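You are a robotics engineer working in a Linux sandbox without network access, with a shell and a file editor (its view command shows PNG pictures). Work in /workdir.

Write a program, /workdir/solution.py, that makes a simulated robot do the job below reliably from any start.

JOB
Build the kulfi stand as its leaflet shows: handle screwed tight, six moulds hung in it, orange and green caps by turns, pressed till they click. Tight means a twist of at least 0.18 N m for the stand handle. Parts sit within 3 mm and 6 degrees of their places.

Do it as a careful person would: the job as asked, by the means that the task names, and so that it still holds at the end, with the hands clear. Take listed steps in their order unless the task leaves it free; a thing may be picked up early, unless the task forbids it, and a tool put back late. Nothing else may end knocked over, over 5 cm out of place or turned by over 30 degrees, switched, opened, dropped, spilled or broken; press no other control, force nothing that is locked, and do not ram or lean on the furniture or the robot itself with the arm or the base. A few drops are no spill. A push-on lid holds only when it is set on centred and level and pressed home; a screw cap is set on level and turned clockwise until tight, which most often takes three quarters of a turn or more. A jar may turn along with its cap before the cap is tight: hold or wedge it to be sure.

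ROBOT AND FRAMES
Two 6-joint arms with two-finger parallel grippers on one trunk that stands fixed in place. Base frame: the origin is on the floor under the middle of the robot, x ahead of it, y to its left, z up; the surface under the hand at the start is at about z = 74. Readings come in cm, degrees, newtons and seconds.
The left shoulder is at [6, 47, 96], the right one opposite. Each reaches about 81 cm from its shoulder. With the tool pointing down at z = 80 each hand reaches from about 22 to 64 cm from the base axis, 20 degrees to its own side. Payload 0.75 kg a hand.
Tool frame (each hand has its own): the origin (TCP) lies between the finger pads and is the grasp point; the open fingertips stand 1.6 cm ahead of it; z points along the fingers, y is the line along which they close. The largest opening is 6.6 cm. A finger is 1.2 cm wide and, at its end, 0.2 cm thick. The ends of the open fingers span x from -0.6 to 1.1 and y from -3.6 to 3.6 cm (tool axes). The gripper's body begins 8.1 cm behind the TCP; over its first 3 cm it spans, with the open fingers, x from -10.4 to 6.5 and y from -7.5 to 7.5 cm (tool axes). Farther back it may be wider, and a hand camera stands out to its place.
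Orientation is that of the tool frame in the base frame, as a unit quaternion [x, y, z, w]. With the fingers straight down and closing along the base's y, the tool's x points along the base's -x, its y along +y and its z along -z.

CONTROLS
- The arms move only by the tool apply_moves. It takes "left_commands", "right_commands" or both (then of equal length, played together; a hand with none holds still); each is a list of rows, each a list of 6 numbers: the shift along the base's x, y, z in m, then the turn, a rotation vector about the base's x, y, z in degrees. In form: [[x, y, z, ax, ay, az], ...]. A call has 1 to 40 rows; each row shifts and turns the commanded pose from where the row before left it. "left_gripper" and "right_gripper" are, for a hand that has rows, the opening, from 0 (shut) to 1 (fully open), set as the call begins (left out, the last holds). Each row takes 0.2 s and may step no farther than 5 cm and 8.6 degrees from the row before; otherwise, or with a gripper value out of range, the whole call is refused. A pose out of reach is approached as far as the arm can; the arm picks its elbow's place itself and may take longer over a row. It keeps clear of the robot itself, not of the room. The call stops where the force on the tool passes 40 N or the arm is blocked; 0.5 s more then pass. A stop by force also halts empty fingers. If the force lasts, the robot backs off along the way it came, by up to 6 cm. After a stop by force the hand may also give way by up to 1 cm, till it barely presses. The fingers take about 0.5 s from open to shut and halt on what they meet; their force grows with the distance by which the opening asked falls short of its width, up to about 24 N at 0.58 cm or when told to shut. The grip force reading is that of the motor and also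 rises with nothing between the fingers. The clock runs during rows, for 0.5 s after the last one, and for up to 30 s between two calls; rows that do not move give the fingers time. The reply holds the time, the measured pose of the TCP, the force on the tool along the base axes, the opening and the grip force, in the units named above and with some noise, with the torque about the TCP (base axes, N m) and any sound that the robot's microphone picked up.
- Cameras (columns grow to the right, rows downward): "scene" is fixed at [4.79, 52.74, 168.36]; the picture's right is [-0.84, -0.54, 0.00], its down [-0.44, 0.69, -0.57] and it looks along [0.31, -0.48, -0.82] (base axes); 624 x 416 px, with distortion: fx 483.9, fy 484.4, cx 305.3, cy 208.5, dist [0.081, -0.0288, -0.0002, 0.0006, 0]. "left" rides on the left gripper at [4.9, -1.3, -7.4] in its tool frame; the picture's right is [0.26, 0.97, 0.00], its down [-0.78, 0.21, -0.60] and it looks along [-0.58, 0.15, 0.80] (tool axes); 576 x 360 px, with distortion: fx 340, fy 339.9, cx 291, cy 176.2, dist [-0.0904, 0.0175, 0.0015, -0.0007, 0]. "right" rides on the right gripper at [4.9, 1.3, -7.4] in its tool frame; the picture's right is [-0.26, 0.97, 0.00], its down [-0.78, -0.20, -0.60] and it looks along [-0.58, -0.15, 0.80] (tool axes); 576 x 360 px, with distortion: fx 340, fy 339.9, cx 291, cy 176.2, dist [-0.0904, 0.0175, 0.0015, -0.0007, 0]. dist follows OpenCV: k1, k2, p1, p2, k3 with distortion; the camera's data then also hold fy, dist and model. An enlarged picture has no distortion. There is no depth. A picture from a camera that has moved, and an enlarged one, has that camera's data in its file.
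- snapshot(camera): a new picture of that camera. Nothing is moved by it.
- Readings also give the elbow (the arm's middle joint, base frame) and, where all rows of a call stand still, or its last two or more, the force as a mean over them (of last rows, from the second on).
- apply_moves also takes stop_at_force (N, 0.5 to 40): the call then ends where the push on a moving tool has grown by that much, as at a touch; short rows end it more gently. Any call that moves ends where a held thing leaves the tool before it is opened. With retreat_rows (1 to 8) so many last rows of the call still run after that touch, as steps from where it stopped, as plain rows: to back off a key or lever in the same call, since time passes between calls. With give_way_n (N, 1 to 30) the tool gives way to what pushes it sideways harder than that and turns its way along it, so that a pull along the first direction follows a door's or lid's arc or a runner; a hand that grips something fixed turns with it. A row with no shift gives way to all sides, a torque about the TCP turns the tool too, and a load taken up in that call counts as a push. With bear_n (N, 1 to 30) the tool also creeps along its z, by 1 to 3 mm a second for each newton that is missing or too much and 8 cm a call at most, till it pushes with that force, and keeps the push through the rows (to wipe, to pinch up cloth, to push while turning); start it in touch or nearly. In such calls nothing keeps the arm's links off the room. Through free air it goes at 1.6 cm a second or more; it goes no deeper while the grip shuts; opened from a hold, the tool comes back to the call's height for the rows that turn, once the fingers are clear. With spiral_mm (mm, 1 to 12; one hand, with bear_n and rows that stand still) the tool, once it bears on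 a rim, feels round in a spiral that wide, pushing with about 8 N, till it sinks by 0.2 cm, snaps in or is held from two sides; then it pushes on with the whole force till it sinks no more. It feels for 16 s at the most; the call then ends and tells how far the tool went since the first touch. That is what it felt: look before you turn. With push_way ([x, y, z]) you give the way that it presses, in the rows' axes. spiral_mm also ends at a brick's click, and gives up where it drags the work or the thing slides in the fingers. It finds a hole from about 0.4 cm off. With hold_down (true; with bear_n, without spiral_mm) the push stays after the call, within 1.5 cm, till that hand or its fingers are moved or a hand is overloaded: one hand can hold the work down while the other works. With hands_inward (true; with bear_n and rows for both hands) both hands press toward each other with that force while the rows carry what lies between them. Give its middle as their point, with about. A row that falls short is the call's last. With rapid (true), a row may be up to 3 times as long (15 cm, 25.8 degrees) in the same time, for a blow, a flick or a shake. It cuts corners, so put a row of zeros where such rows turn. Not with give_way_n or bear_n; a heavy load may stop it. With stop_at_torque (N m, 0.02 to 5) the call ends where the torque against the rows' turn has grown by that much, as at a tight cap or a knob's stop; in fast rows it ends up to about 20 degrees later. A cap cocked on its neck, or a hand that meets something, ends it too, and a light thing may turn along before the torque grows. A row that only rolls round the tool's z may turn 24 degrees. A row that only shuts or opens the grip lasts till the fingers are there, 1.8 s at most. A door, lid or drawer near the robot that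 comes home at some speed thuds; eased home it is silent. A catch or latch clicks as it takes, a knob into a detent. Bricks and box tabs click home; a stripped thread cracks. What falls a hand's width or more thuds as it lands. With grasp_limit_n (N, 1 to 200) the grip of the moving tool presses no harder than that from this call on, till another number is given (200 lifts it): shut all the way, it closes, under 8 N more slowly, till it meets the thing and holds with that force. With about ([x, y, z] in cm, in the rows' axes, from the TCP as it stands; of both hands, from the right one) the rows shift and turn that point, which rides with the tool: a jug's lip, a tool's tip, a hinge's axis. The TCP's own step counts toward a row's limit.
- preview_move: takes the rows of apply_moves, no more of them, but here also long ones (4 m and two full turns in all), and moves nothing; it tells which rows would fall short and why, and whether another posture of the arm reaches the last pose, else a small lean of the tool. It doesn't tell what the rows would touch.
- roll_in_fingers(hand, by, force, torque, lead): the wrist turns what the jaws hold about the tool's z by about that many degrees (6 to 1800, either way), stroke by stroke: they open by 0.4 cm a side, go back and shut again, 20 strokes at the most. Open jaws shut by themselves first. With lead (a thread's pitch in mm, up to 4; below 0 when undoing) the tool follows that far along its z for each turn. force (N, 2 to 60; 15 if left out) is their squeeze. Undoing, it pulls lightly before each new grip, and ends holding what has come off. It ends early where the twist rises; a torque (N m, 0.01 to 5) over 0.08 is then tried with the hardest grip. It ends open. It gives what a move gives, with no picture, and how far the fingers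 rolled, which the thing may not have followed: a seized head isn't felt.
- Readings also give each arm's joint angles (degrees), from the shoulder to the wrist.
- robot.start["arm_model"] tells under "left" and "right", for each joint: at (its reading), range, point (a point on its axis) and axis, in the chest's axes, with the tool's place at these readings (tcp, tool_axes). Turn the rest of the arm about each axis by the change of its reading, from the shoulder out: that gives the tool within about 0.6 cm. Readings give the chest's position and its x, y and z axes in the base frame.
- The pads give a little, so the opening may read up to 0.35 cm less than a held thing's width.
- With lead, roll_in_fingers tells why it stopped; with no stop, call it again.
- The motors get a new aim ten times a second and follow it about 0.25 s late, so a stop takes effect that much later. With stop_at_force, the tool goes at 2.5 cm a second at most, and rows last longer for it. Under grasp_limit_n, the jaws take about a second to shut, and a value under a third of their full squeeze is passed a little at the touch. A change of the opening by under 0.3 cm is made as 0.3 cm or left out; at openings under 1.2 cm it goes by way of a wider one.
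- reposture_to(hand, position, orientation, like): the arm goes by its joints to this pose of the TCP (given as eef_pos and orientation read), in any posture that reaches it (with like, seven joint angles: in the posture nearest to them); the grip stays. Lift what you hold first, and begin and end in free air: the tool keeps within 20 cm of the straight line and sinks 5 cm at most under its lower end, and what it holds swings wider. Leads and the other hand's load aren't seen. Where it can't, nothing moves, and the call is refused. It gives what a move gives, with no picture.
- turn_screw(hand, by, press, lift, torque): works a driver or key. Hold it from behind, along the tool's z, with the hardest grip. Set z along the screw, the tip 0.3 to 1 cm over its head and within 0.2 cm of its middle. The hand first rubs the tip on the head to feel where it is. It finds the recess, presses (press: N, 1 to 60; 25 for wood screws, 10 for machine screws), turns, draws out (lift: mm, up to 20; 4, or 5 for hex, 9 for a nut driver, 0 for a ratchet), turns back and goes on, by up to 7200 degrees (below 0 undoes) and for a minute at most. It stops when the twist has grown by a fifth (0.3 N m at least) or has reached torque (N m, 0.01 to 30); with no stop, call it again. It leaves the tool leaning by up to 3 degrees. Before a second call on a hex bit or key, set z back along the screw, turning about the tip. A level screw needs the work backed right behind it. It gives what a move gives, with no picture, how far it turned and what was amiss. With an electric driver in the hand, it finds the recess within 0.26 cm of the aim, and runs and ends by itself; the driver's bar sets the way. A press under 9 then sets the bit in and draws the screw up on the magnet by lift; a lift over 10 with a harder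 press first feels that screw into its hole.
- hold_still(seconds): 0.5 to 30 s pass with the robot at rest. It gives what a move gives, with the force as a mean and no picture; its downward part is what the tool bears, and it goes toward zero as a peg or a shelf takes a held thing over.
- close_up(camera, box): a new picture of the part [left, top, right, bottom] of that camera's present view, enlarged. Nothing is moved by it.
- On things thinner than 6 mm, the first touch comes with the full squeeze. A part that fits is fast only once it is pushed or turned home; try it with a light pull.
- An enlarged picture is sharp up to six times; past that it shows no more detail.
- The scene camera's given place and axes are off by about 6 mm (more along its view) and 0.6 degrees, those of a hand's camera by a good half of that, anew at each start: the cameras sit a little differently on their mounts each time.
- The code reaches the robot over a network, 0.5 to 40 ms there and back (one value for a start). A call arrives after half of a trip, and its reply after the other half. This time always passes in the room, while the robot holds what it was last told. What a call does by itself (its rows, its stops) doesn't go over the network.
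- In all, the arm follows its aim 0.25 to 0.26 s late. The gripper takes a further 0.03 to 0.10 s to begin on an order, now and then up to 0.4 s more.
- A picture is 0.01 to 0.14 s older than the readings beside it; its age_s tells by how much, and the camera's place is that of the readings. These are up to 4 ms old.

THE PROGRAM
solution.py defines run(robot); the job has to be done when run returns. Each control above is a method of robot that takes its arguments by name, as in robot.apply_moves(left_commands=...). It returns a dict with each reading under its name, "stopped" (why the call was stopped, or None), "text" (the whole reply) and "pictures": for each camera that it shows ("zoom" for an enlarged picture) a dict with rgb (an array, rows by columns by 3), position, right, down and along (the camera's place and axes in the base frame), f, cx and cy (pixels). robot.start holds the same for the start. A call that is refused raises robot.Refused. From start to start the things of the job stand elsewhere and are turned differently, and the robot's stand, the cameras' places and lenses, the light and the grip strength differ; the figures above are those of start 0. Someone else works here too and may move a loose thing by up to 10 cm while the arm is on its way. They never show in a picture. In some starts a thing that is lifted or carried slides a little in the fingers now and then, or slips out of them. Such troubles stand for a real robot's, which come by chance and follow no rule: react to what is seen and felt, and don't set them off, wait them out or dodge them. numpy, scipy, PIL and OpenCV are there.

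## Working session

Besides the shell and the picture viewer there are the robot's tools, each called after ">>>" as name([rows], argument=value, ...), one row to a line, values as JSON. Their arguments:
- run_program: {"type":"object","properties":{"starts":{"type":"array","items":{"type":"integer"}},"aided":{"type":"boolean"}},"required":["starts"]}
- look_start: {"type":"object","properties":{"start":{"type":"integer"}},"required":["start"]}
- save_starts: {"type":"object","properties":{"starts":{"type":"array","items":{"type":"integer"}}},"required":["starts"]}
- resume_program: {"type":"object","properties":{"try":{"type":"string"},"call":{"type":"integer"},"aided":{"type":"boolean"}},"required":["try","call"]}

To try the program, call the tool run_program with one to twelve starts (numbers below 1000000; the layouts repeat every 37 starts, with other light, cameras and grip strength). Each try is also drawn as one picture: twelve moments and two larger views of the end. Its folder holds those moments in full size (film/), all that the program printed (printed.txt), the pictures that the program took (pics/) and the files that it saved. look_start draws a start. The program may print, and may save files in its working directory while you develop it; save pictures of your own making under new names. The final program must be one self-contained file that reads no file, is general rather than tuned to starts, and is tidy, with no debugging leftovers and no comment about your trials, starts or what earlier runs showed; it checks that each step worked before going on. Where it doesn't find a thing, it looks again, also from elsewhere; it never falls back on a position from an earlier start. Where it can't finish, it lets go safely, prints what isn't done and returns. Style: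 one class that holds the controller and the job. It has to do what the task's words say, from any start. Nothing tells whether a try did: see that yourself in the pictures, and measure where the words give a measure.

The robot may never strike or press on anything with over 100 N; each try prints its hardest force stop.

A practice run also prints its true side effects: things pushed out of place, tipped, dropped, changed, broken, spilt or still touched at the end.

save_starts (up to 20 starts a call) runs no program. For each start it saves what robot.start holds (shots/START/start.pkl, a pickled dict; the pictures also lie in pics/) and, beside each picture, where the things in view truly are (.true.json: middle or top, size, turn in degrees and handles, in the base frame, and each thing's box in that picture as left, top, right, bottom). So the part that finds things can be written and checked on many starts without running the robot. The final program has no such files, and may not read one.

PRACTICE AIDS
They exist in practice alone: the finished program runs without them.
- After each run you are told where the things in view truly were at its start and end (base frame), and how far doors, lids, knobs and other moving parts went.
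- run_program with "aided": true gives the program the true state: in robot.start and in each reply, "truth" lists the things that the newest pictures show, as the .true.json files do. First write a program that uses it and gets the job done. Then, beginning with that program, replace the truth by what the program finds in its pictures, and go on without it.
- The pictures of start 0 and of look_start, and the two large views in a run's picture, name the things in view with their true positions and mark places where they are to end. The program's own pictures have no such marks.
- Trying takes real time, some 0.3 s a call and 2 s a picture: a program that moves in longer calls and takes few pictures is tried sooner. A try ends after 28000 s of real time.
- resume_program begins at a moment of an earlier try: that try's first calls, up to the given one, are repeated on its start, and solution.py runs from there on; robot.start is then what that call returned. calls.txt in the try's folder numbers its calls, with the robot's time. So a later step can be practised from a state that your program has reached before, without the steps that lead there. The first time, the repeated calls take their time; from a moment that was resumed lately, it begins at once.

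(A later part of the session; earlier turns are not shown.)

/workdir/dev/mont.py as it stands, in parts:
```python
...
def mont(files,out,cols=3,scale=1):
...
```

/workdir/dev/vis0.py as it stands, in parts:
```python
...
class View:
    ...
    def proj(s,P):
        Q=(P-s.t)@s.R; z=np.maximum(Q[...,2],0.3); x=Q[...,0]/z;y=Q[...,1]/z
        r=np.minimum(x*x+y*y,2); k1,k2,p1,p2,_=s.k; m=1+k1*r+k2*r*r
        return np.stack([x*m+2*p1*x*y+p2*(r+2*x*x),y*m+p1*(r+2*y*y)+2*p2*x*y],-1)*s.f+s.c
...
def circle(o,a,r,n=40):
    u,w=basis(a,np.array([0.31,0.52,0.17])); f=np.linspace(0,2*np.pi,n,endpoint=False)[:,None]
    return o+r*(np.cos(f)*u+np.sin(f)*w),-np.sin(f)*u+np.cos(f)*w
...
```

```bash
cd /workdir && cat dev/vis0.py dev/ba0.py dev/a4.py dev/a6.py
```

```text
import pickle,sys,cv2,numpy as np
from scipy.spatial.transform import Rotation as Rot
from mont import mont
np.set_printoptions(precision=2,suppress=True,linewidth=200)
def unit(v):
    v=np.asarray(v,float); return v/np.linalg.norm(v,axis=-1,keepdims=True)
def rv(v): return Rot.from_rotvec(v,degrees=True).as_matrix()
def vr(R): return Rot.from_matrix(R).as_rotvec(degrees=True)
UP=np.array([0,0,1.])
class View:
    def __init__(s,p):
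        s.rgb=p['rgb']; s.f=np.array([p['f'],p.get('fy',p['f'])]); s.c=np.array([p['cx'],p['cy']]); s.k=np.array(p.get('dist',np.zeros(5)),float)
        u,_,v=np.linalg.svd(np.c_[p['right'],p['down'],p['along']]); s.R=u@v; s.t=np.array(p['position'],float)
        s.R0,s.t0=s.R.copy(),s.t.copy()
        lab=cv2.cvtColor(s.rgb.astype(np.float32)/255,cv2.COLOR_RGB2Lab)
        s.lab=cv2.GaussianBlur(lab,(0,0),0.7)
        s.free=np.ones(s.rgb.shape[:2],bool)
    def proj(s,P):
        Q=(P-s.t)@s.R; z=np.maximum(Q[...,2],0.3); x=Q[...,0]/z;y=Q[...,1]/z
        r=np.minimum(x*x+y*y,2); k1,k2,p1,p2,_=s.k; m=1+k1*r+k2*r*r
        return np.stack([x*m+2*p1*x*y+p2*(r+2*x*x),y*m+p1*(r+2*y*y)+2*p2*x*y],-1)*s.f+s.c
    def ray(s,uv):
        K=np.array([[s.f[0],0,s.c[0]],[0,s.f[1],s.c[1]],[0,0,1]])
        x=cv2.undistortPoints(np.array(uv,float).reshape(-1,1,2),K,s.k).reshape(-1,2)
        return unit(np.c_[x,np.ones(len(x))]@s.R.T).reshape(np.shape(uv)[:-1]+(3,))
    def inside(s,uv,m=2):
        h,w=s.free.shape
        ok=(uv[...,0]>m)&(uv[...,0]<w-1-m)&(uv[...,1]>m)&(uv[...,1]<h-1-m)
        return ok&s.free[np.clip(uv[...,1],0,h-1).astype(int),np.clip(uv[...,0],0,w-1).astype(int)]
    def match(s,P,T,reach):
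        uv=s.proj(P); tan=unit(s.proj(P+0.01*T)-uv+1e-12); n=np.c_[-tan[:,1],tan[:,0]]
        st=np.arange(-reach-1.5,reach+1.51,0.5)
        pr=0
        for k in(-1.5,0,1.5):
            g=(uv+k*tan)[:,None]+st[None,:,None]*n[:,None]
            g=g.astype(np.float32); pr=pr+cv2.remap(s.lab,g[...,0],g[...,1],cv2.INTER_LINEAR,borderMode=cv2.BORDER_REPLICATE)/3
        d=np.linalg.norm(pr[:,2:]-pr[:,:-2],axis=2); st=st[1:-1]
        peak=(d[:,1:-1]>=d[:,2:])&(d[:,1:-1]>d[:,:-2])
        sc=np.where(peak,np.sqrt(d[:,1:-1])*np.exp(-0.5*(st[1:-1]/reach)**2),0)
        j=sc.argmax(1)+1; i=np.arange(len(P))
        a,b,c=d[i,j-1],d[i,j],d[i,j+1]
        off=st[j]+0.25*np.clip((a-c)/np.minimum(a-2*b+c,-1e-6),-1,1)
        w=np.clip((b-0.8)/2,0,1)*(sc.max(1)>0)*s.inside(uv)*s.inside(uv+off[:,None]*n)
        g=np.stack([((s.proj(P+0.01*e)-uv)*n).sum(1)/0.01 for e in np.eye(3)],1)
        return off,w,g
def basis(a,v):
    u=v-(v@a)*a
    if np.linalg.norm(u)<1e-6: u=np.cross(a,[0.3,0.5,0.8])
    u=unit(u); return u,np.cross(a,u)
def circle(o,a,r,n=40):
    u,w=basis(a,np.array([0.31,0.52,0.17])); f=np.linspace(0,2*np.pi,n,endpoint=False)[:,None]
    return o+r*(np.cos(f)*u+np.sin(f)*w),-np.sin(f)*u+np.cos(f)*w
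class Solid:
    def __init__(s,prof,rings=()):
        s.prof=np.array(prof,float); s.rings=list(rings)
    def hides(s,o,a,eye,P):
        r,z=s.prof.T; d=unit(eye-P); L=np.hypot(2*r.max(),np.ptp(z))
        k=np.r_[0.04,0.08,0.15,np.arange(0.25,1,0.12),np.arange(1,min(L+10,np.linalg.norm(eye-o)),0.2)]
        Q=P[:,None]+k[None,:,None]*d[:,None]-o; h=Q@a
        rr=np.sqrt(np.maximum((Q*Q).sum(2)-h*h,0))
        return ((h>z[0]+.01)&(h<z[-1]-.01)&(rr<np.interp(h,z+1e-6*np.arange(len(z)),r)-0.01)).any(1)
    def edges(s,o,a,eye,step=0.3):
        v=eye-o; h=v@a; u,w=basis(a,v); D=v@u; Ps=[];Ts=[]
        for r,z in list(s.prof)+s.rings:
            P,T=circle(o+z*a,a,r,int(max(12,2*np.pi*r/step))); Ps.append(P);Ts.append(T)
        for (r0,z0),(r1,z1) in zip(s.prof[:-1],s.prof[1:]):
            if z1-z0<0.25: continue
            c=(r0+(r1-r0)/(z1-z0)*(h-z0))/max(D,1e-6)
            if abs(c)>=1: continue
            n=int(max(2,(z1-z0)/step)); k=((np.arange(n)+.5)/n)[:,None]
            for sg in(1,-1):
                e=c*u+sg*np.sqrt(1-c*c)*w; A=o+z0*a+r0*e;B=o+z1*a+r1*e
                Ps.append(A+k*(B-A));Ts.append(np.tile(unit(B-A),(n,1)))
        P=np.concatenate(Ps);T=np.concatenate(Ts); m=~s.hides(o,a,eye,P)
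        return P[m],T[m]
def draw(v,P,im=None,col=(255,0,0),z=2):
    if im is None: im=cv2.resize(v.rgb[...,::-1],None,fx=z,fy=z,interpolation=cv2.INTER_CUBIC)
    for u in v.proj(P):
        if abs(u).max()<5000: cv2.circle(im,tuple(np.int32(((u+.5)*z-.5)*16)),14,col,-1,cv2.LINE_AA,4)
    return im
def fitcam(v,model,reaches=(12,8,5,3,2,2,1.5,1.5)):
    for reach in reaches:
        P,T=model(v.t); off,w,g=v.match(P,T,reach)
        J=-np.c_[g,np.cross(P-v.t,g)*np.pi/180]; x=np.zeros(6)
        for it in range(5):
            ww=w/(1+((off-J@x)/(reach*0.3))**2)
            H=J.T@(J*ww[:,None])+np.eye(6)*reach**2*0.2
            x=np.linalg.solve(H,J.T@(ww*off))
        v.t=v.t+x[:3]; v.R=rv(x[3:])@v.R
    return np.sqrt((ww*off**2).sum()/ww.sum()),ww.sum()/max(v.inside(v.proj(P)).sum(),1),H
def fingermask(v):
    L=cv2.GaussianBlur(v.lab[...,0],(0,0),1)
from vis0 import *
from scipy.optimize import least_squares
from scipy.sparse import coo_matrix
from scipy.sparse.csgraph import connected_components
exec(open('/workdir/dev/kin0.py').read())
def feats(v):
    g=cv2.cvtColor(v.rgb,cv2.COLOR_RGB2GRAY)
    m=cv2.erode((cv2.GaussianBlur(g,(0,0),1.5)>42).astype(np.uint8),np.ones((1,1)))
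    m=v.mask
    k,d=cv2.SIFT_create(1500,contrastThreshold=0.012,enable_precise_upscale=True).detectAndCompute(g,m)
    d=np.sqrt(d/d.sum(1,keepdims=True)); uv=np.array([p.pt for p in k])
    return v.ray(uv)@v.R,d,np.array([p.size for p in k])
def tracks(F,pairs):
    off=np.cumsum([0]+[len(f[0]) for f in F]); E=[]
    for i,j in pairs:
        S=F[i][1]@F[j][1].T; b=S.argmax(1); top=np.sort(S,1)[:,-2:]; a=np.arange(len(b))
        ok=(S.argmax(0)[b]==a)&((1-top[:,1])<0.6*(1-top[:,0])); a,b=a[ok],b[ok]
        if len(a)<15: continue
        x,y=F[i][0][a],F[j][0][b]
        _,m=cv2.findEssentialMat(x[:,:2]/x[:,2:],y[:,:2]/y[:,2:],np.eye(3),cv2.RANSAC,0.999,1/340)
        if m is None or m.sum()<12: continue
        m=m.ravel()>0; E.append(np.c_[a[m]+off[i],b[m]+off[j]])
    E=np.concatenate(E); n=off[-1]
    _,lab=connected_components(coo_matrix((np.ones(len(E)),E.T),(n,n)),directed=False)
    view=np.repeat(np.arange(len(F)),np.diff(off)); cnt=np.bincount(lab)
    dup=np.bincount(np.unique(lab*len(F)+view)//len(F))
    ok=(cnt[lab]>=3)&(dup[lab]==cnt[lab])
    return view[ok],np.unique(lab[ok],return_inverse=True)[1],np.concatenate([f[0] for f in F])[ok],np.concatenate([f[2] for f in F])[ok]
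def reproj(Rs,ts,view,tr,ray,w,dist=None):
    d=np.einsum('nij,nj->ni',Rs[view],ray); c=ts[view]; n=tr.max()+1
    M=(np.eye(3)-d[:,:,None]*d[:,None,:])*w[:,None,None]
    A=np.stack([np.bincount(tr,m,n) for m in M.reshape(-1,9).T],1).reshape(-1,3,3)+1e-9*np.eye(3)
    b=np.stack([np.bincount(tr,m,n) for m in np.einsum('nij,nj->in',M,c)],1)
    X=np.linalg.solve(A,b[...,None])[...,0]; e=X[tr]-c; r=np.linalg.norm(e,axis=1)
    return (e/r[:,None]-d)*340,r,X
def adjust(poses,sig,view,tr,ray,size,x=None,scales=(20,8,3,1.5,1,0.7,0.7,0.7,0.7)):
    if x is None: x=np.zeros(len(sig))
    w=np.ones(len(tr)); r=np.full(len(tr),40.); w0=1/(1+(size/6)**2)
    for sc in scales:
        for k in range(3):
            e,r,X=reproj(*poses(x),view,tr,ray,w/r**2); r=np.clip(r,10,300); w=w0/(1+(e*e).sum(1)/sc**2)
        e=reproj(*poses(x),view,tr,ray,w/r**2)[0]; sw=np.sqrt(w)[:,None]/sc
        J=np.stack([((reproj(*poses(x+d),view,tr,ray,w/r**2)[0]-e)*sw).ravel()/0.01 for d in np.eye(len(x))*0.01],1)
        H=J.T@J+np.diag(1/sig**2); x=x-np.linalg.solve(H,J.T@(e*sw).ravel()+x/sig**2)
    e,r,X=reproj(*poses(x),view,tr,ray,w/r**2)
    return x,e,X,np.sqrt(np.diag(np.linalg.inv(H))),w0
def fmask(vs):
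    m=np.percentile([cv2.cvtColor(v.rgb,cv2.COLOR_RGB2GRAY) for v in vs],85,axis=0)>105
    m=cv2.morphologyEx(m.astype(np.uint8),cv2.MORPH_OPEN,np.ones((5,5)))
    return cv2.erode(m,np.ones((13,13)))
def fkx(arm,q,x):
    "x: 6 offsets, 3 base, 6 mount, 3 base tilt, 3 lengths, 6 sag, 6 backlash, 4 axis tilts"
    x=np.r_[x,np.zeros(40-len(x))]; s=arm.s
    p,R,e,w=arm.fk(q,True); A=Rz(s*q[0]); B=A@Ry(q[1]+q[2]); C=B@Rz(s*q[3])
    axs=[s*UP,A[:,1],A[:,1],s*B[:,2],C[:,1],s*R[:,2]]; pts=[arm.sh,arm.sh,e,w,w,w]
    com=p-R[:,2]*11-R[:,0]*1.5
    tau=np.array([np.cross(com-pts[i],-UP)@axs[i] for i in range(6)])/np.array([30,30,30,9,9,1.5])
    q=q+x[:6]+x[21:27]*tau+x[27:33]*np.tanh(tau*8)
    A=rv(x[15:18])@Rz(s*q[0])@rv([x[33],0,0]); e=arm.sh+x[6:9]+A@Ry(q[1]+arm.o)[:,2]*(arm.L[0]+x[18]); B=A@Ry(q[1])@rv([x[34],0,0])@Ry(q[2]); w=e+B[:,2]*(arm.L[1]+x[19])
    R=B@Rz(s*q[3])@rv([x[35],0,0])@Ry(q[4])@rv([x[36],0,0])@Rz(s*q[5])
    return w+R[:,2]*arm.L[2],R
def exactq(arm,read,h,v):
    return np.array(read[h+'_joint angles'])[IDX]
def campose(arm,q,v,x):
    p,R=arm.fk(q); p2,R2=fkx(arm,q,x)
    return R2@rv(x[12:15])@R.T@v.R0, p2+R2@(R.T@(v.t0-p)+x[9:12])
if __name__=='__main__':
    run=sys.argv[1]; h='right'; arm=Arm(h)
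    D=pickle.load(open(run+'/log.pkl','rb')); L=D['log']
    vs=[View(e['pic']) for e in L]; m=fmask(vs)
    for v in vs: v.mask=m
    qs=[exactq(arm,e['read'],h,v) for e,v in zip(L,vs)]
    F=[feats(v) for v in vs]; print(np.mean([len(f[0]) for f in F]))
    pairs=[(i,j) for i in range(len(vs)) for j in range(i) if np.linalg.norm(vs[i].t-vs[j].t)<22]
    T=tracks(F,pairs); print(len(T[0]),T[1].max(),np.bincount(T[0]))
    def poses(x):
        P=[campose(arm,q,v,x) for q,v in zip(qs,vs)]; return np.array([p[0] for p in P]),np.array([p[1] for p in P])
    base=np.r_[1,2,2,4,4,4,[1]*3,[.4]*3,[.4]*3]; z=1e-4
    x=np.zeros(37)
    for name,ex in dict(base=[z]*22,tilt=[1,1,z]+[z]*19,len=[z]*3+[.5,.5,z]+[z]*16,sag=[z]*6+[1]*6+[z]*10,back=[z]*12+[1]*6+[z]*4,axes=[z]*18+[.5]*4,all=[1,1,z,.5,.5,z]+[1]*12+[.5]*4).items():
        x[15:]=0
        x,e,X,sd,w0=adjust(poses,np.r_[base,ex],*T,x=x,**({} if name=='base' else dict(scales=(1,.7,.7))))
        en=np.linalg.norm(e,axis=1)
        print(name,'med %.3f'%np.median(en),'in %.3f'%(en<1).mean(),x[:15],'\n   ',x[15:][np.array(ex)>z])
        if name in('base','all'): print(np.array([np.median(en[T[0]==i]) if (T[0]==i).any() else 0 for i in range(len(vs))]))
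from ba0 import *
run='runs/006_start2'
D=pickle.load(open(run+'/log.pkl','rb')); L=[e for e in D['log'] if e['cam']!='scene']
arms={h:Arm(h) for h in('left','right')}
for e in L:
    e['v']=View(e['pic']); e['q']=np.array(e['read'][e['cam']+'_joint angles'])[IDX]
def calib(S):
    for h in arms:
        m=fmask([e['v'] for e in L if e['cam']==h and 'dist' in e['pic'] and e['tag']!='finger'])
        for e in S:
            if e['cam']==h: e['v'].mask=m
    F=[feats(e['v']) for e in S]
    T=tracks(F,[(i,j) for i in range(len(S)) for j in range(i)]); print(len(T[0]),np.bincount(T[0]))
    def poses(x):
        P=[campose(arms[e['cam']],e['q'],e['v'],x[:15] if e['cam']=='left' else x[15:]) for e in S]; return np.array([p[0] for p in P]),np.array([p[1] for p in P])
    base=np.r_[1,2,2,4,4,4,[1]*3,[.4]*3,[.4]*3]
    x,e,X,sd,w0=adjust(poses,np.r_[base,base],*T)
    print(np.median(np.linalg.norm(e,axis=1))); print(x.reshape(2,-1)); print(sd.reshape(2,-1))
    return x,X
if __name__=='__main__':
    calib([e for e in L if e['tag']=='cal'])
    x,X=calib([e for e in L if 'dist' in e['pic'] and e['tag'] not in('finger','grip')])
    for e in L:
        e['v'].R,e['v'].t=campose(arms[e['cam']],e['q'],e['v'],x[:15] if e['cam']=='left' else x[15:])
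    pickle.dump((x,X,[(e['v'].R,e['v'].t) for e in L]),open('tmp/cal6.pkl','wb'))
from a5 import *
seen={}
for e in D['log']:
    for t in e['truth'] or []: seen[t['name']]=t
print([t for n,t in seen.items() if not any(k in n for k in('mould','cap','disc','foot','sleeve','handle')) or 'board' in n])
def ortho(vs,z,x0,x1,y0,y1,k=12):
    xs=np.arange(x1,x0,-1/k);ys=np.arange(y1,y0,-1/k); G=np.stack([*np.meshgrid(xs,ys,indexing='ij'),np.full((len(xs),len(ys)),z)],-1)
    ims=[];n=0
    for v in vs:
        uv=v.proj(G).astype(np.float32); im=cv2.remap(v.rgb[...,::-1].copy(),uv[...,0],uv[...,1],cv2.INTER_LINEAR)
        m=v.inside(uv); im[~m]=255; ims.append(im); n=n+m
    ims=np.sort(np.array(ims),0); im=np.take_along_axis(ims,(n//2)[None,...,None].clip(0,len(ims)-1),0)[0].copy()
    for x in range(int(x0)//5*5+5,int(x1),5):
        cv2.line(im,(0,int((x1-x)*k)),(8,int((x1-x)*k)),(255,0,0)); cv2.putText(im,str(x),(10,int((x1-x)*k)+4),0,.4,(255,255,0))
    for y in range(int(y0)//5*5+5,int(y1),5):
        cv2.line(im,(int((y1-y)*k),0),(int((y1-y)*k),8),(255,0,0)); cv2.putText(im,str(y),(int((y1-y)*k)-8,22),0,.4,(255,255,0))
    return im
vs=[]
for h in arms:
    m=fmask([e['v'] for e in L if e['cam']==h and 'dist' in e['pic'] and e['tag']!='finger'])
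    for e in L:
        if e['cam']==h and 'dist' in e['pic'] and e['tag'] not in('finger','grip'): e['v'].free=m>0; vs.append(e['v'])
mont([ortho(vs,74.3,22,92,-50,65),ortho(vs,80.3,40,75,-50,65)],'tmp/a.png',1)
# disc holes
o=np.array([61.56,-32.41,74.57+.28]); from scipy.optimize import minimize
best=None
for yaw in np.arange(0,60,3.):
    sc=0
    for v in Z('holed disc','right'):
        E=[circle(o+rv([0,0,yaw+60*i])@[6.1,0,0],UP,1.9,20) for i in range(6)]; off,w,g=v.match(*map(np.concatenate,zip(*E)),8); sc+=(w*np.exp(-off**2/18)).sum()
    if best is None or sc>best[0]: best=(sc,yaw)
yaw=best[1];Rr=6.1;r=1.9
for reach in(8,5,3,2,2,1.5):
    Js=[];rs=[];ws=[]
    for v in Z('holed disc','right'):
        cs=[o+rv([0,0,yaw+60*i])@[Rr,0,0] for i in range(6)]; P,T_=map(np.concatenate,zip(*[circle(c,UP,r,30) for c in cs])); Cc=np.repeat(cs,30,0)
        off,w,g=v.match(P,T_,reach); Js.append(np.c_[(g*unit(Cc-o)).sum(1),(g*unit(P-Cc)).sum(1),np.cross(P-o,g)[:,2]*np.pi/180,g]);rs.append(off);ws.append(w/(1+(off/reach*3)**2))
    J=np.concatenate(Js);w=np.concatenate(ws);d=np.linalg.solve(J.T@(J*w[:,None]),J.T@(w*np.concatenate(rs))); Rr+=d[0];r+=d[1];yaw+=d[2];o=o+d[3:]
print('holes',Rr,r,yaw,o)
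```

View /workdir/tmp/a.png

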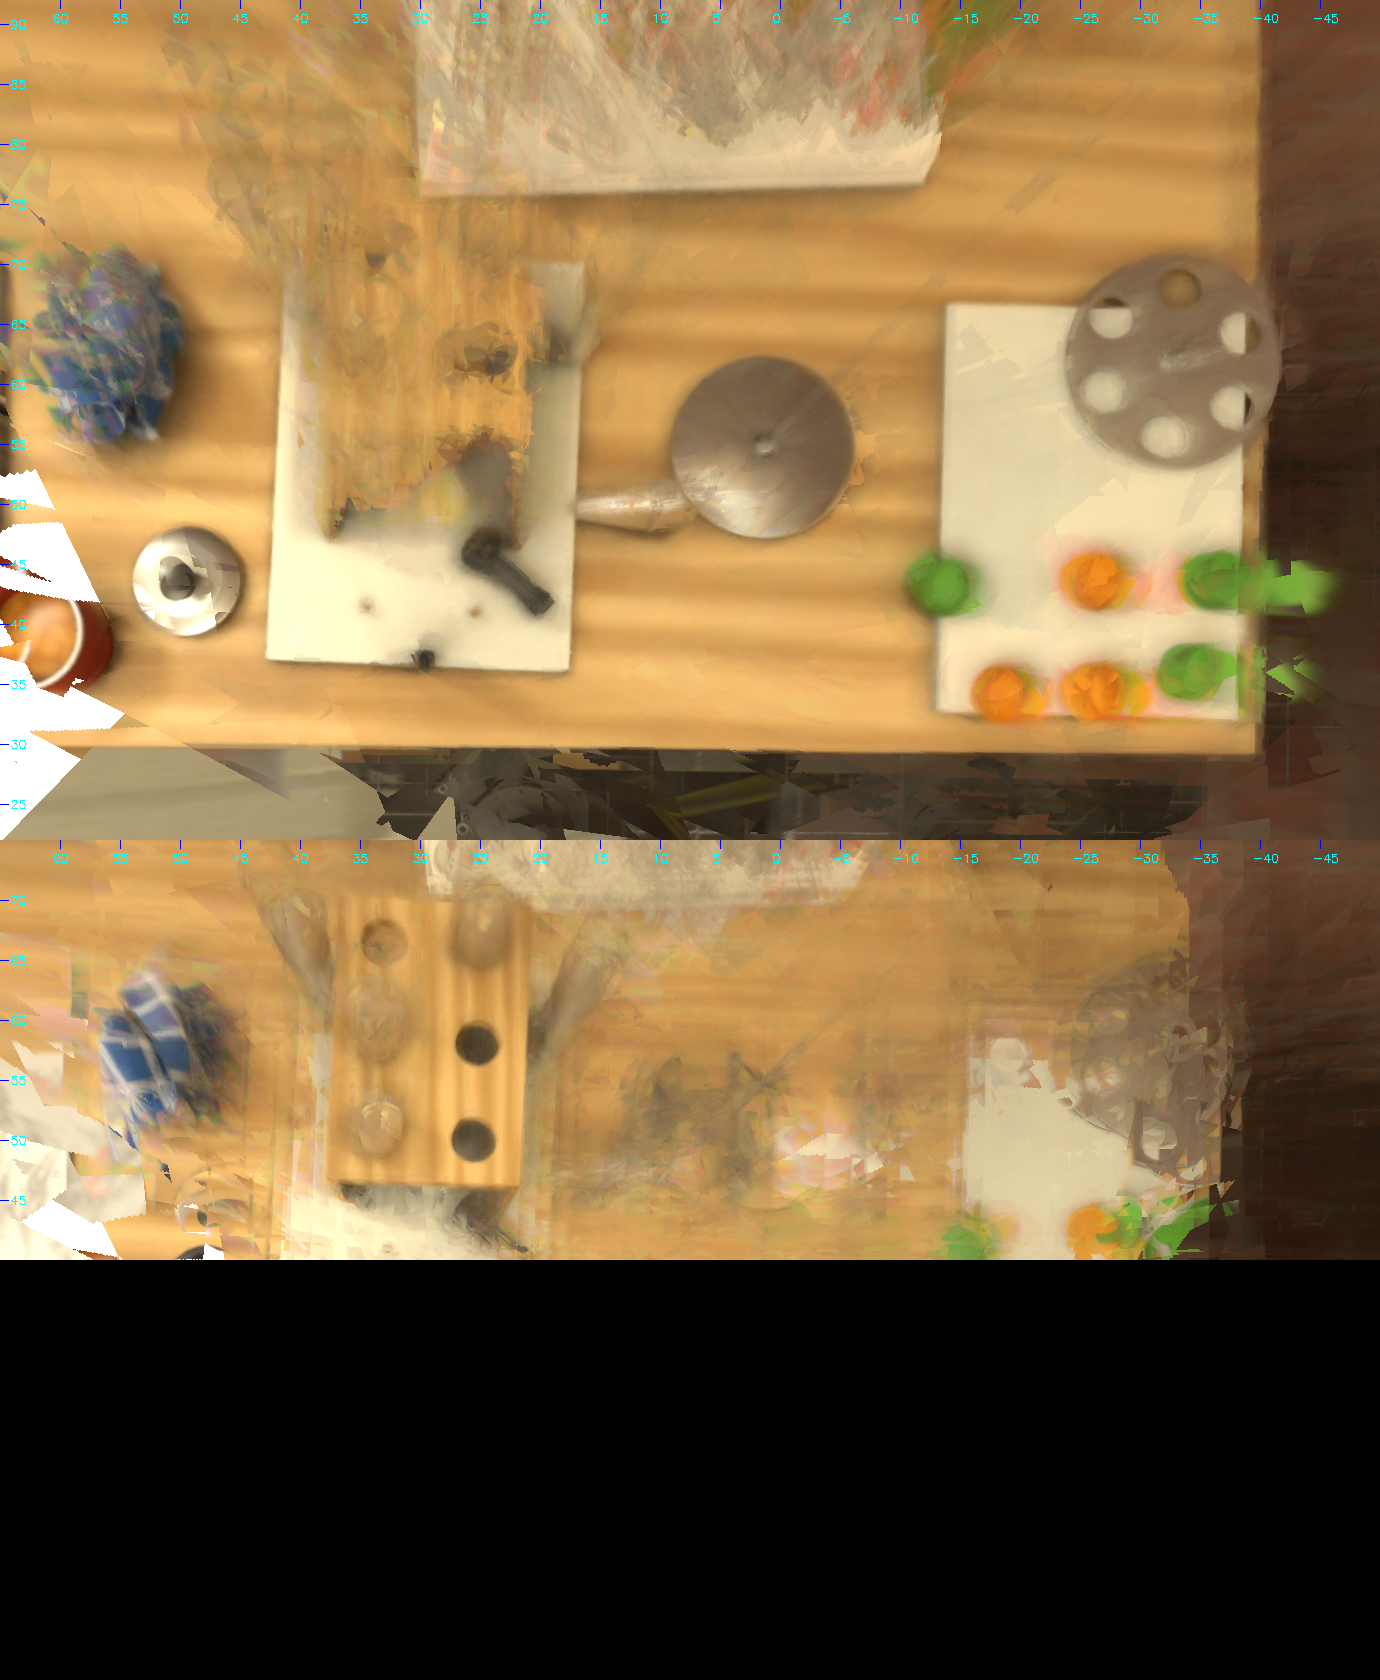

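View /workdir/start0/pics/000_scene.png

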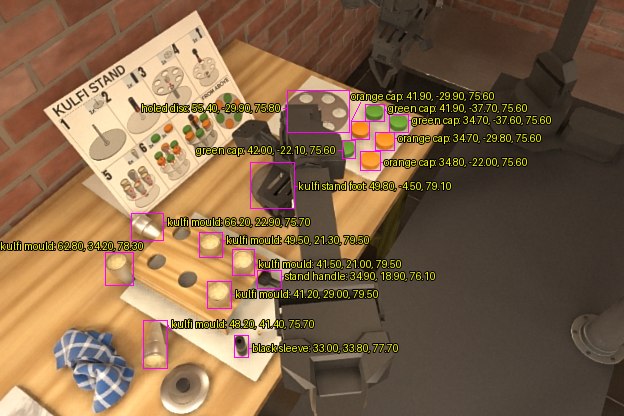

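```bash
cd /workdir && cat dev/show.py dev/mont.py dev/a5.py && python3 dev/show.py runs/006_start2 "e['tag'] in('finger',) or (e['tag']=='grip' and 'dist' not in e['pic'])" 3 0.8; ls tmp; cat runs/006_start2/printed.txt | head -20
```

```text
import sys,pickle; from mont import mont
D=pickle.load(open(sys.argv[1]+'/log.pkl','rb'))
mont([e['pic']['rgb'][...,::-1].copy() for e in D['log'] if eval(sys.argv[2],dict(e=e,tag=e['tag'],cam=e['cam'],zoom='dist' not in e['pic']))],'tmp/a.png',int(sys.argv[3]),float(sys.argv[4]))
import sys,cv2,numpy as np
def mont(files,out,cols=3,scale=1):
    ims=[cv2.imread(f) if isinstance(f,str) else f for f in files]
    ims=[cv2.resize(i,None,fx=scale,fy=scale,interpolation=cv2.INTER_CUBIC if scale>1 else cv2.INTER_AREA) for i in ims]
    h=max(i.shape[0] for i in ims);w=max(i.shape[1] for i in ims)
    rows=(len(ims)+cols-1)//cols
    M=np.zeros((rows*h,cols*w,3),np.uint8)
    for k,i in enumerate(ims):
        M[k//cols*h:k//cols*h+i.shape[0],k%cols*w:k%cols*w+i.shape[1]]=i
    cv2.imwrite(out,M)
if __name__=='__main__':
    mont(sys.argv[4:],sys.argv[1],int(sys.argv[2]),float(sys.argv[3]))
from a4 import *
x,X,P=pickle.load(open('tmp/cal6.pkl','rb'))
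for e,(R,t) in zip(L,P): e['v'].R,e['v'].t=R,t
for e in L:
    v=e['v']; v.free=np.ones(v.rgb.shape[:2],bool)
tr=D['start']['truth']
def axis(t):
    return rv([0,0,t['yaw']])@rv([0,t['tilt'],0])@UP
def edgesW(prof,rings,o,a,eye,step=0.12):
    s=Solid(prof); allp=np.array(list(prof)+list(rings),float); n_=len(allp)
    v=eye-o; h=v@a; u,w=basis(a,v); Dd=v@u; Ps=[];Ts=[];Ws=[]
    for i,(r,z) in enumerate(allp):
        P,T=circle(o+z*a,a,r,int(max(16,2*np.pi*r/step))); Ps.append(P);Ts.append(T); W=np.zeros((len(P),n_));W[:,i]=1;Ws.append(W)
    for i,((r0,z0),(r1,z1)) in enumerate(zip(s.prof[:-1],s.prof[1:])):
        if z1-z0<0.25: continue
        c=(r0+(r1-r0)/(z1-z0)*(h-z0))/Dd
        if abs(c)>=1: continue
        n=int(max(2,(z1-z0)/step)); k=((np.arange(n)+.5)/n)[:,None]
        for sg in(1,-1):
            e=c*u+sg*np.sqrt(1-c*c)*w; A=o+z0*a+r0*e;B=o+z1*a+r1*e
            Ps.append(A+k*(B-A));Ts.append(np.tile(unit(B-A),(n,1))); W=np.zeros((n,n_));W[:,i]=1-k[:,0];W[:,i+1]=k[:,0];Ws.append(W)
    P=np.concatenate(Ps);m=~s.hides(o,a,eye,P)
    return P[m],np.concatenate(Ts)[m],np.concatenate(Ws)[m]
def fitshape(vs,prof,rings,o,a,name,free=True):
    allp=np.array(list(prof)+list(rings),float); n=len(allp); k=len(prof); p0=allp.copy()
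    for it,reach in enumerate((25,15,10,6,4,4,3,3,3,2,2,2)):
        Js=[];rs=[];ws=[]
        for i,v in enumerate(vs):
            P,T,W=edgesW(allp[:k],allp[k:],o,a,v.t); off,w,g=v.match(P,T,reach)
            er=unit((P-o)-((P-o)@a)[:,None]*a); Jc=np.zeros((len(P),3*len(vs))); Jc[:,3*i:3*i+3]=-np.cross(P-v.t,g)*np.pi/180
            Js.append(np.c_[g,np.cross(P-o,g)*np.pi/180,W*(g*er).sum(1)[:,None],W*(g@a)[:,None],Jc]); rs.append(off); ws.append(w)
        J=np.concatenate(Js);r=np.concatenate(rs);w=np.concatenate(ws); d=np.zeros(J.shape[1])
        pri=np.r_[[1]*3,[0.1]*3,[1e3 if it>3 and free else 1e8]*(2*n),[3e3]*(3*len(vs))]
        for _ in range(5):
            ww=w/(1+((r-J@d)/(reach*.3))**2); d=np.linalg.solve(J.T@(J*ww[:,None])+np.diag(pri),J.T@(ww*r))
        o=o+d[:3];a=rv(d[3:6])@a; allp[:,0]+=d[6:6+n];allp[:,1]+=d[6+n:6+2*n]; allp[:k,1]=np.maximum.accumulate(allp[:k,1])
        for i,v in enumerate(vs): v.R=rv(d[6+2*n+3*i:][:3])@v.R
    print(name,o,a,[tuple(map(float,p.round(2))) for p in allp])
    return [draw(v,edgesW(allp[:k],allp[k:],o,a,v.t,0.2)[0],z=1) for v in vs]
Z=lambda tag,cam:[e['v'] for e in L if e['tag']==tag and e['cam']==cam and 'dist' not in e['pic']]
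T=lambda n:[t for t in tr if n in t['name']]
if __name__=='__main__':
    sh=np.array([-0.4,-0.3,-0.3]); out=[]
    t=T('sleeve')[0]; out+=fitshape(Z('black sleeve','left'),[(1,-2.9),(1,2.9)],[(0.55,2.9)],t['centre']+sh,UP,'sleeve')[:3]
    t=T('handle')[0]; print(t,axis(t))
    ax=unit([np.cos(np.radians(t['yaw']-90)),np.sin(np.radians(t['yaw']-90)),.05])
    out+=fitshape(Z('stand handle','left'),[(1,-4.2),(1,-2.9),(.75,-2.9),(.75,1.4),(1.45,2),(1.45,3.6),(.9,4.2)],[(.5,-4.2)],t['centre']+sh,ax,'handle')[:3]
    t=[t for t in T('mould') if t['tilt']>45][0]; ax=unit([np.cos(np.radians(t['yaw']-90)),np.sin(np.radians(t['yaw']-90)),.22])
    M=[(.75,-4.3),(1.85,.9),(2.1,1.1),(2.1,3.6),(2,3.7),(2,4.3)]
    out+=fitshape(Z('kulfi mould','left')[:3],M,[(1.8,4.3)],t['centre']+sh,ax,'mould')
    out+=fitshape(Z('kulfi mould','left')[3:6],M,[(1.8,4.3),(1.75,3.7)],T('mould')[0]['centre']+sh,UP,'mould')
    t=T('foot')[0]; out+=fitshape(Z('kulfi stand foot','left')+Z('kulfi stand foot','right'),[(7.6,0),(7.6,.3),(.9,.3),(.9,.7),(.4,.7),(.4,10),(.25,10.2)],[],t['centre']+sh-[0,0,5.1],UP,'foot')[:3]
    t=T('disc')[0]; out+=fitshape(Z('holed disc','right'),[(8.8,0),(8.8,.25),(1,.25),(1,2)],[(.5,2)],t['centre']+sh-[0,0,1],UP,'disc')
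    t=T('cap')[0]; fitshape(Z('orange cap','right'),[(2.4,0),(2.4,1.6)],[],t['centre']+sh-[0,0,.8],UP,'cap')
    mont(out,'tmp/a.png',3)
a.png
cal6.pkl
right [  5. -22. 109.   0.  94.   5.] [ 0.14  1.54 -0.27  0.1  -0.27  0.04] None 1.5 []
left [28. -4. 78.  5. 99.  3.] [ 0.26  1.91 -0.12 -0.21  0.14  0.35] None 1.3 []
left [  1.   0.  84.  24.  98. -15.] [ 0.33  0.17 -0.19 -0.75  0.21  0.1 ] None 1.2 []
left [ 54.   5.  75. -15. 101.  18.] [-0.25  0.2   0.88  0.35 -0.11 -0.09] None 1.8 []
left [ 30. -29. 131.   3.  53.   2.] [ 0.45  1.49 -0.29 -0.57  0.3   0.7 ] None 1.8 []
left [28. 10. 73. 11. 89. 62.] [ 0.19  0.07  1.   -0.11 -0.15 -0.32] None 1.8 []
left [ 31.  17.  63.  -9. 100. -64.] [-0.17  0.13  1.    0.08 -0.31  0.44] None 2.4 []
left [ 13. -22. 116.  28.  66.  46.] [ 0.11  1.75 -0.29 -0.14  0.33 -0.62] None 2.1 []
left [ 48. -12. 102. -23.  80. -41.] [-0.13 -0.04  0.99  0.32 -0.32  0.38] None 1.8 []
left [ 25.   9. 101.   6.  88.  -6.] [ 0.22  0.02  0.87 -0.44 -0.39 -0.53] None 1.3 []
left [ -2.  -3. 125.  21.  63. -94.] [ 0.26  1.78 -0.19 -0.31  0.08  0.4 ] None 1.8 []
left [ 59. -12. 135. -21.  48.  90.] [-0.17  1.56 -0.16  0.16  0.19 -0.01] None 3.1 []
refused it found no way there; nothing moved
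left [29. 27. 77.  6. 94. -4.] [ 0.25  0.28  0.81 -0.28 -0.2   0.39] None 2.0 []
left [  8.  12. 109.  21.  62. -88.] [ 0.2   2.43 -0.42 -0.35  0.29  0.22] None 1.8 []
left [ 54.   4. 121. -20.  45.  82.] [-0.42  1.92 -0.11  0.63  0.02 -0.7 ] None 2.9 []
left [ 18. -41. 162.  28.  32. -38.] [ 0.63  0.8  -0.16 -0.47  0.    0.85] None 2.2 []
skip [47.7  15.08 93.67]
left [ 19.  29.  83.  20.  70. -79.] [-0.19  0.14  1.02  0.14 -0.4   0.15] None 2.3 []
left [ 54.  21.  97. -17.  50.  73.] [-0.23  2.66 -0.46  0.45  0.46 -0.48] None 2.7 []
```

View /workdir/tmp/a.png

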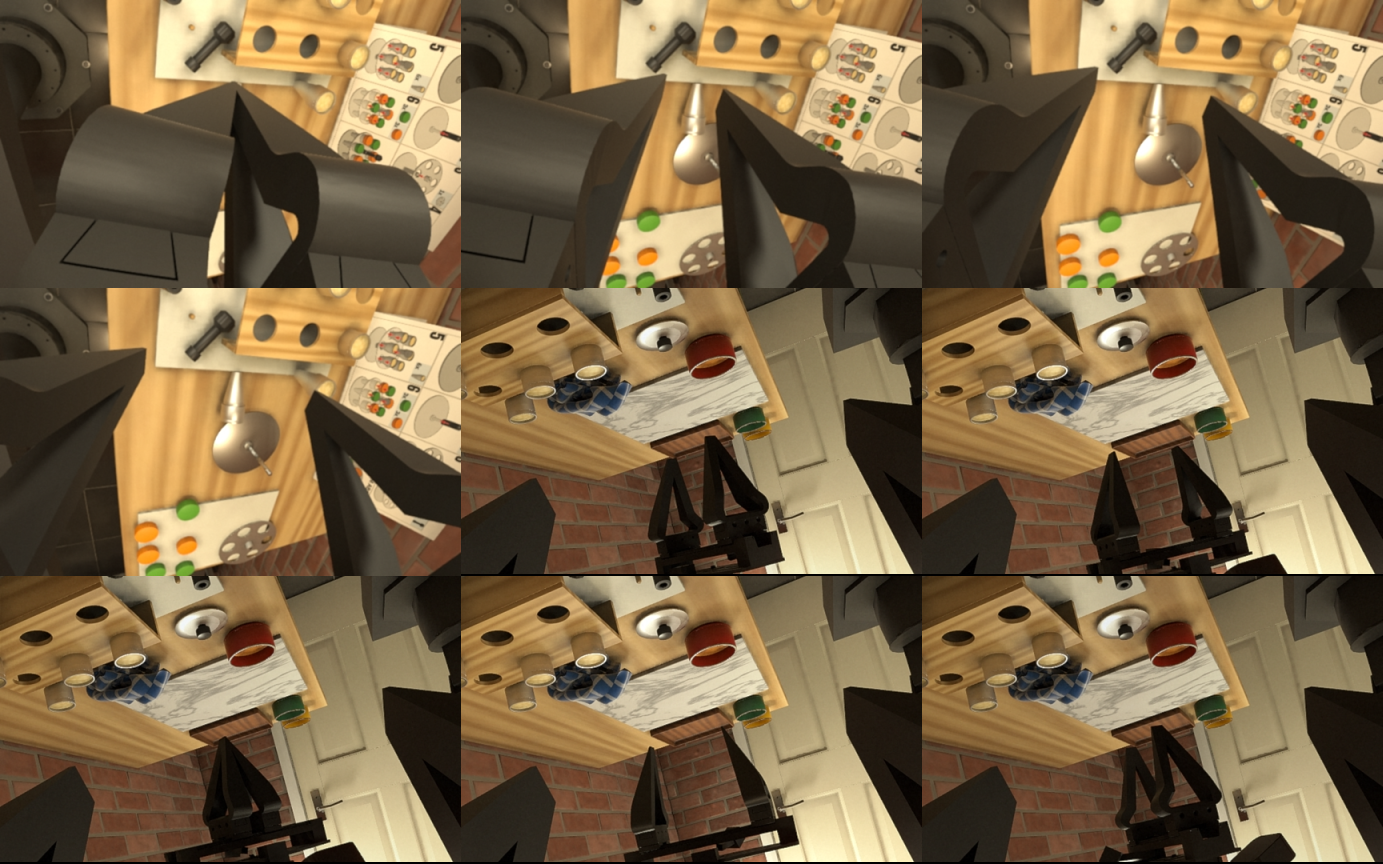

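```bash
cd /workdir && ls shots/2 shots/2/pics && python3 -c "
import json,glob,numpy as np
for s in range(37):
    T={}
    for f in glob.glob(f'shots/{s}/**/*.true.json',recursive=True):
        J=json.load(open(f)); J=J if isinstance(J,list) else J.get('things',J)
        for t in J: T[(t['name'],tuple(t.get('centre',t.get('top'))))]=t
    if s==2: print(set(k[0] for k in T))
    def g(n):
        L=[t for k,t in T.items() if n in k[0]]
        return '%s(%4.0f,%4.0f,%4.0f)'%(n[:5],*L[0].get('centre',L[0].get('top'))[:2],L[0]['yaw']) if L else ' '*21
    print('%2d'%s,g('mould board'),g('cap board'),g('foot'),g('leaflet'),g('disc'),g('handle'))
"
```

```text
shots/2:
pics
start.pkl

shots/2/pics:
000_left.json
000_left.png
000_left.true.json
000_right.json
000_right.png
000_right.true.json
000_scene.json
000_scene.png
000_scene.true.json
 0                                             foot(  50,  -4,-173)                       disc(  55, -30, -90) handl(  35,  19, -88)
 1                                             foot(  34,  -9,   2)                       disc(  50, -35, -88) handl(  24,  18, 129)
{'green cap', 'orange cap', 'stand handle', 'holed disc', 'kulfi stand foot', 'black sleeve', 'kulfi mould'}
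 2                                             foot(  55,   2,-130)                       disc(  62, -32,  -6) handl(  43,  24, 147)
 3                                             foot(  57,   3, -98)                       disc(  63, -25, -90) handl(  42,  29,-138)
 4                                             foot(  52,  -3, -70)                       disc(  59, -35, -80) handl(  37,  27,  94)
 5                                             foot(  52,  -2,  54)                       disc(  60, -27, 166) handl(  33,  17,-180)
 6                                             foot(  54,  -8,-174)                       disc(  53, -30, -90) handl(  32,  24,-161)
 7                                             foot(  48,   9, 178)                       disc(  51, -18,-179) handl(  27,  26,-116)
 8                                             foot(  43,  -1,  92)                       disc(  56, -24, -89) handl(  34,  24,-119)
 9                                             foot(  48,   4,  86)                       disc(  56, -17,  -1) handl(  30,  30,  89)
10                                             foot(  60,  -4, -74)                       disc(  65, -29, -87) handl(  41,  12,-142)
11                                             foot(  51,  -1, 180)                       disc(  54, -20, 176) handl(  33,  28,  99)
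12                                             foot(  57,  -8, 102)                       disc(  63, -35, -90) handl(  45,   8,-156)
13                                             foot(  49,   0, -93)                       disc(  50, -31, -90) handl(  24,  19, 153)
14                                             foot(  49,   8, 138)                       disc(  58, -22, -89) handl(  35,  27, 158)
15                                             foot(  64,   6, 102)                       disc(  65, -20, -92) handl(  47,  33, 141)
16                                             foot(  45,  -7, 150)                       disc(  59, -33, -89) handl(  41,  11,  75)
17                                             foot(  53,  -4,   2)                       disc(  61, -35, -90) handl(  36,  19,  -4)
18                                             foot(  49,  -8, 178)                       disc(  59, -35, -91) handl(  39,  19,  89)
19                                             foot(  61, -10,  -3)                       disc(  68, -35, -90) handl(  49,   9, -87)
20                       cap b(  40, -30, -90) foot(  44,  -4,  55)                       disc(  48, -36,  -1) handl(  29,  15,-101)
21                                             foot(  50,  -0, -53)                       disc(  64, -35,-165) handl(  40,  19,  75)
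22                                             foot(  51,  -0,  21)                       disc(  54, -25, -89) handl(  27,  31,-130)
23                                             foot(  48,  -8,  15)                       disc(  59, -33, -86) handl(  33,  10, 180)
24                                             foot(  55,  -2, -66)                       disc(  60, -24, 178) handl(  41,  25, -26)
25                                             foot(  46,  -7, 167)                       disc(  58, -38,  -2) handl(  32,  11, 124)
26                                             foot(  44,   1,  27)                       disc(  60, -30,  98) handl(  33,  18,   0)
27                                             foot(  58,  10,  35)                       disc(  58, -20, -90) handl(  40,  22, -33)
28                                             foot(  39,   5, -39)                       disc(  56, -18,   3) handl(  32,  31,-163)
29                                             foot(  57,   4,  18)                       disc(  67, -17,  93) handl(  38,  16,-119)
30                                             foot(  43, -11, -14)                       disc(  54, -33,  78) handl(  34,   5,  76)
31                                             foot(  54,   3, -96)                       disc(  55, -18,   5) handl(  29,  18,-130)
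32                                             foot(  49,   7, -57)                       disc(  63, -20, -88) handl(  38,  33, 103)
33                                             foot(  47,   4,  45)                       disc(  60, -26, 106) handl(  41,  30,-108)
34                                             foot(  57,   4,  76)                       disc(  64, -23, -87) handl(  44,  18, -82)
35                                             foot(  55, -14,  -9)                       disc(  62, -44,   0) handl(  32,  17, 179)
36                                             foot(  40,   2, -83)                       disc(  56, -31,-172) handl(  29,  32, 113)
```

```bash
cd /workdir && cat > dev/a7.py <<'E'
from vis0 import *
import json,glob
out=[]
for s in map(int,sys.argv[1:]):
    S=pickle.load(open(f'shots/{s}/start.pkl','rb')); k=3.6;x0,x1,y0,y1=15,85,-55,62
    xs=np.arange(x1,x0,-1/k);ys=np.arange(y1,y0,-1/k); G=np.stack([*np.meshgrid(xs,ys,indexing='ij'),np.full((len(xs),len(ys)),74.5)],-1)
    v=View(S['pictures']['scene']); uv=v.proj(G).astype(np.float32); im=cv2.remap(cv2.GaussianBlur(v.rgb[...,::-1].copy(),(0,0),.5),uv[...,0],uv[...,1],cv2.INTER_LINEAR)
    px=lambda x,y:(int((y1-y)*k),int((x1-x)*k))
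    for y in(47,-47):
        for r in(52,58): cv2.circle(im,px(6,y),int(r*k),(255,0,0),1,cv2.LINE_AA)
    cv2.putText(im,str(s),(5,20),0,.7,(0,255,255),2)
    out.append(im)
mont(out,'tmp/a.png',3)
E
python3 dev/a7.py 10 12 15 19 29 34 3 27 1
```

```text
(no output)
```

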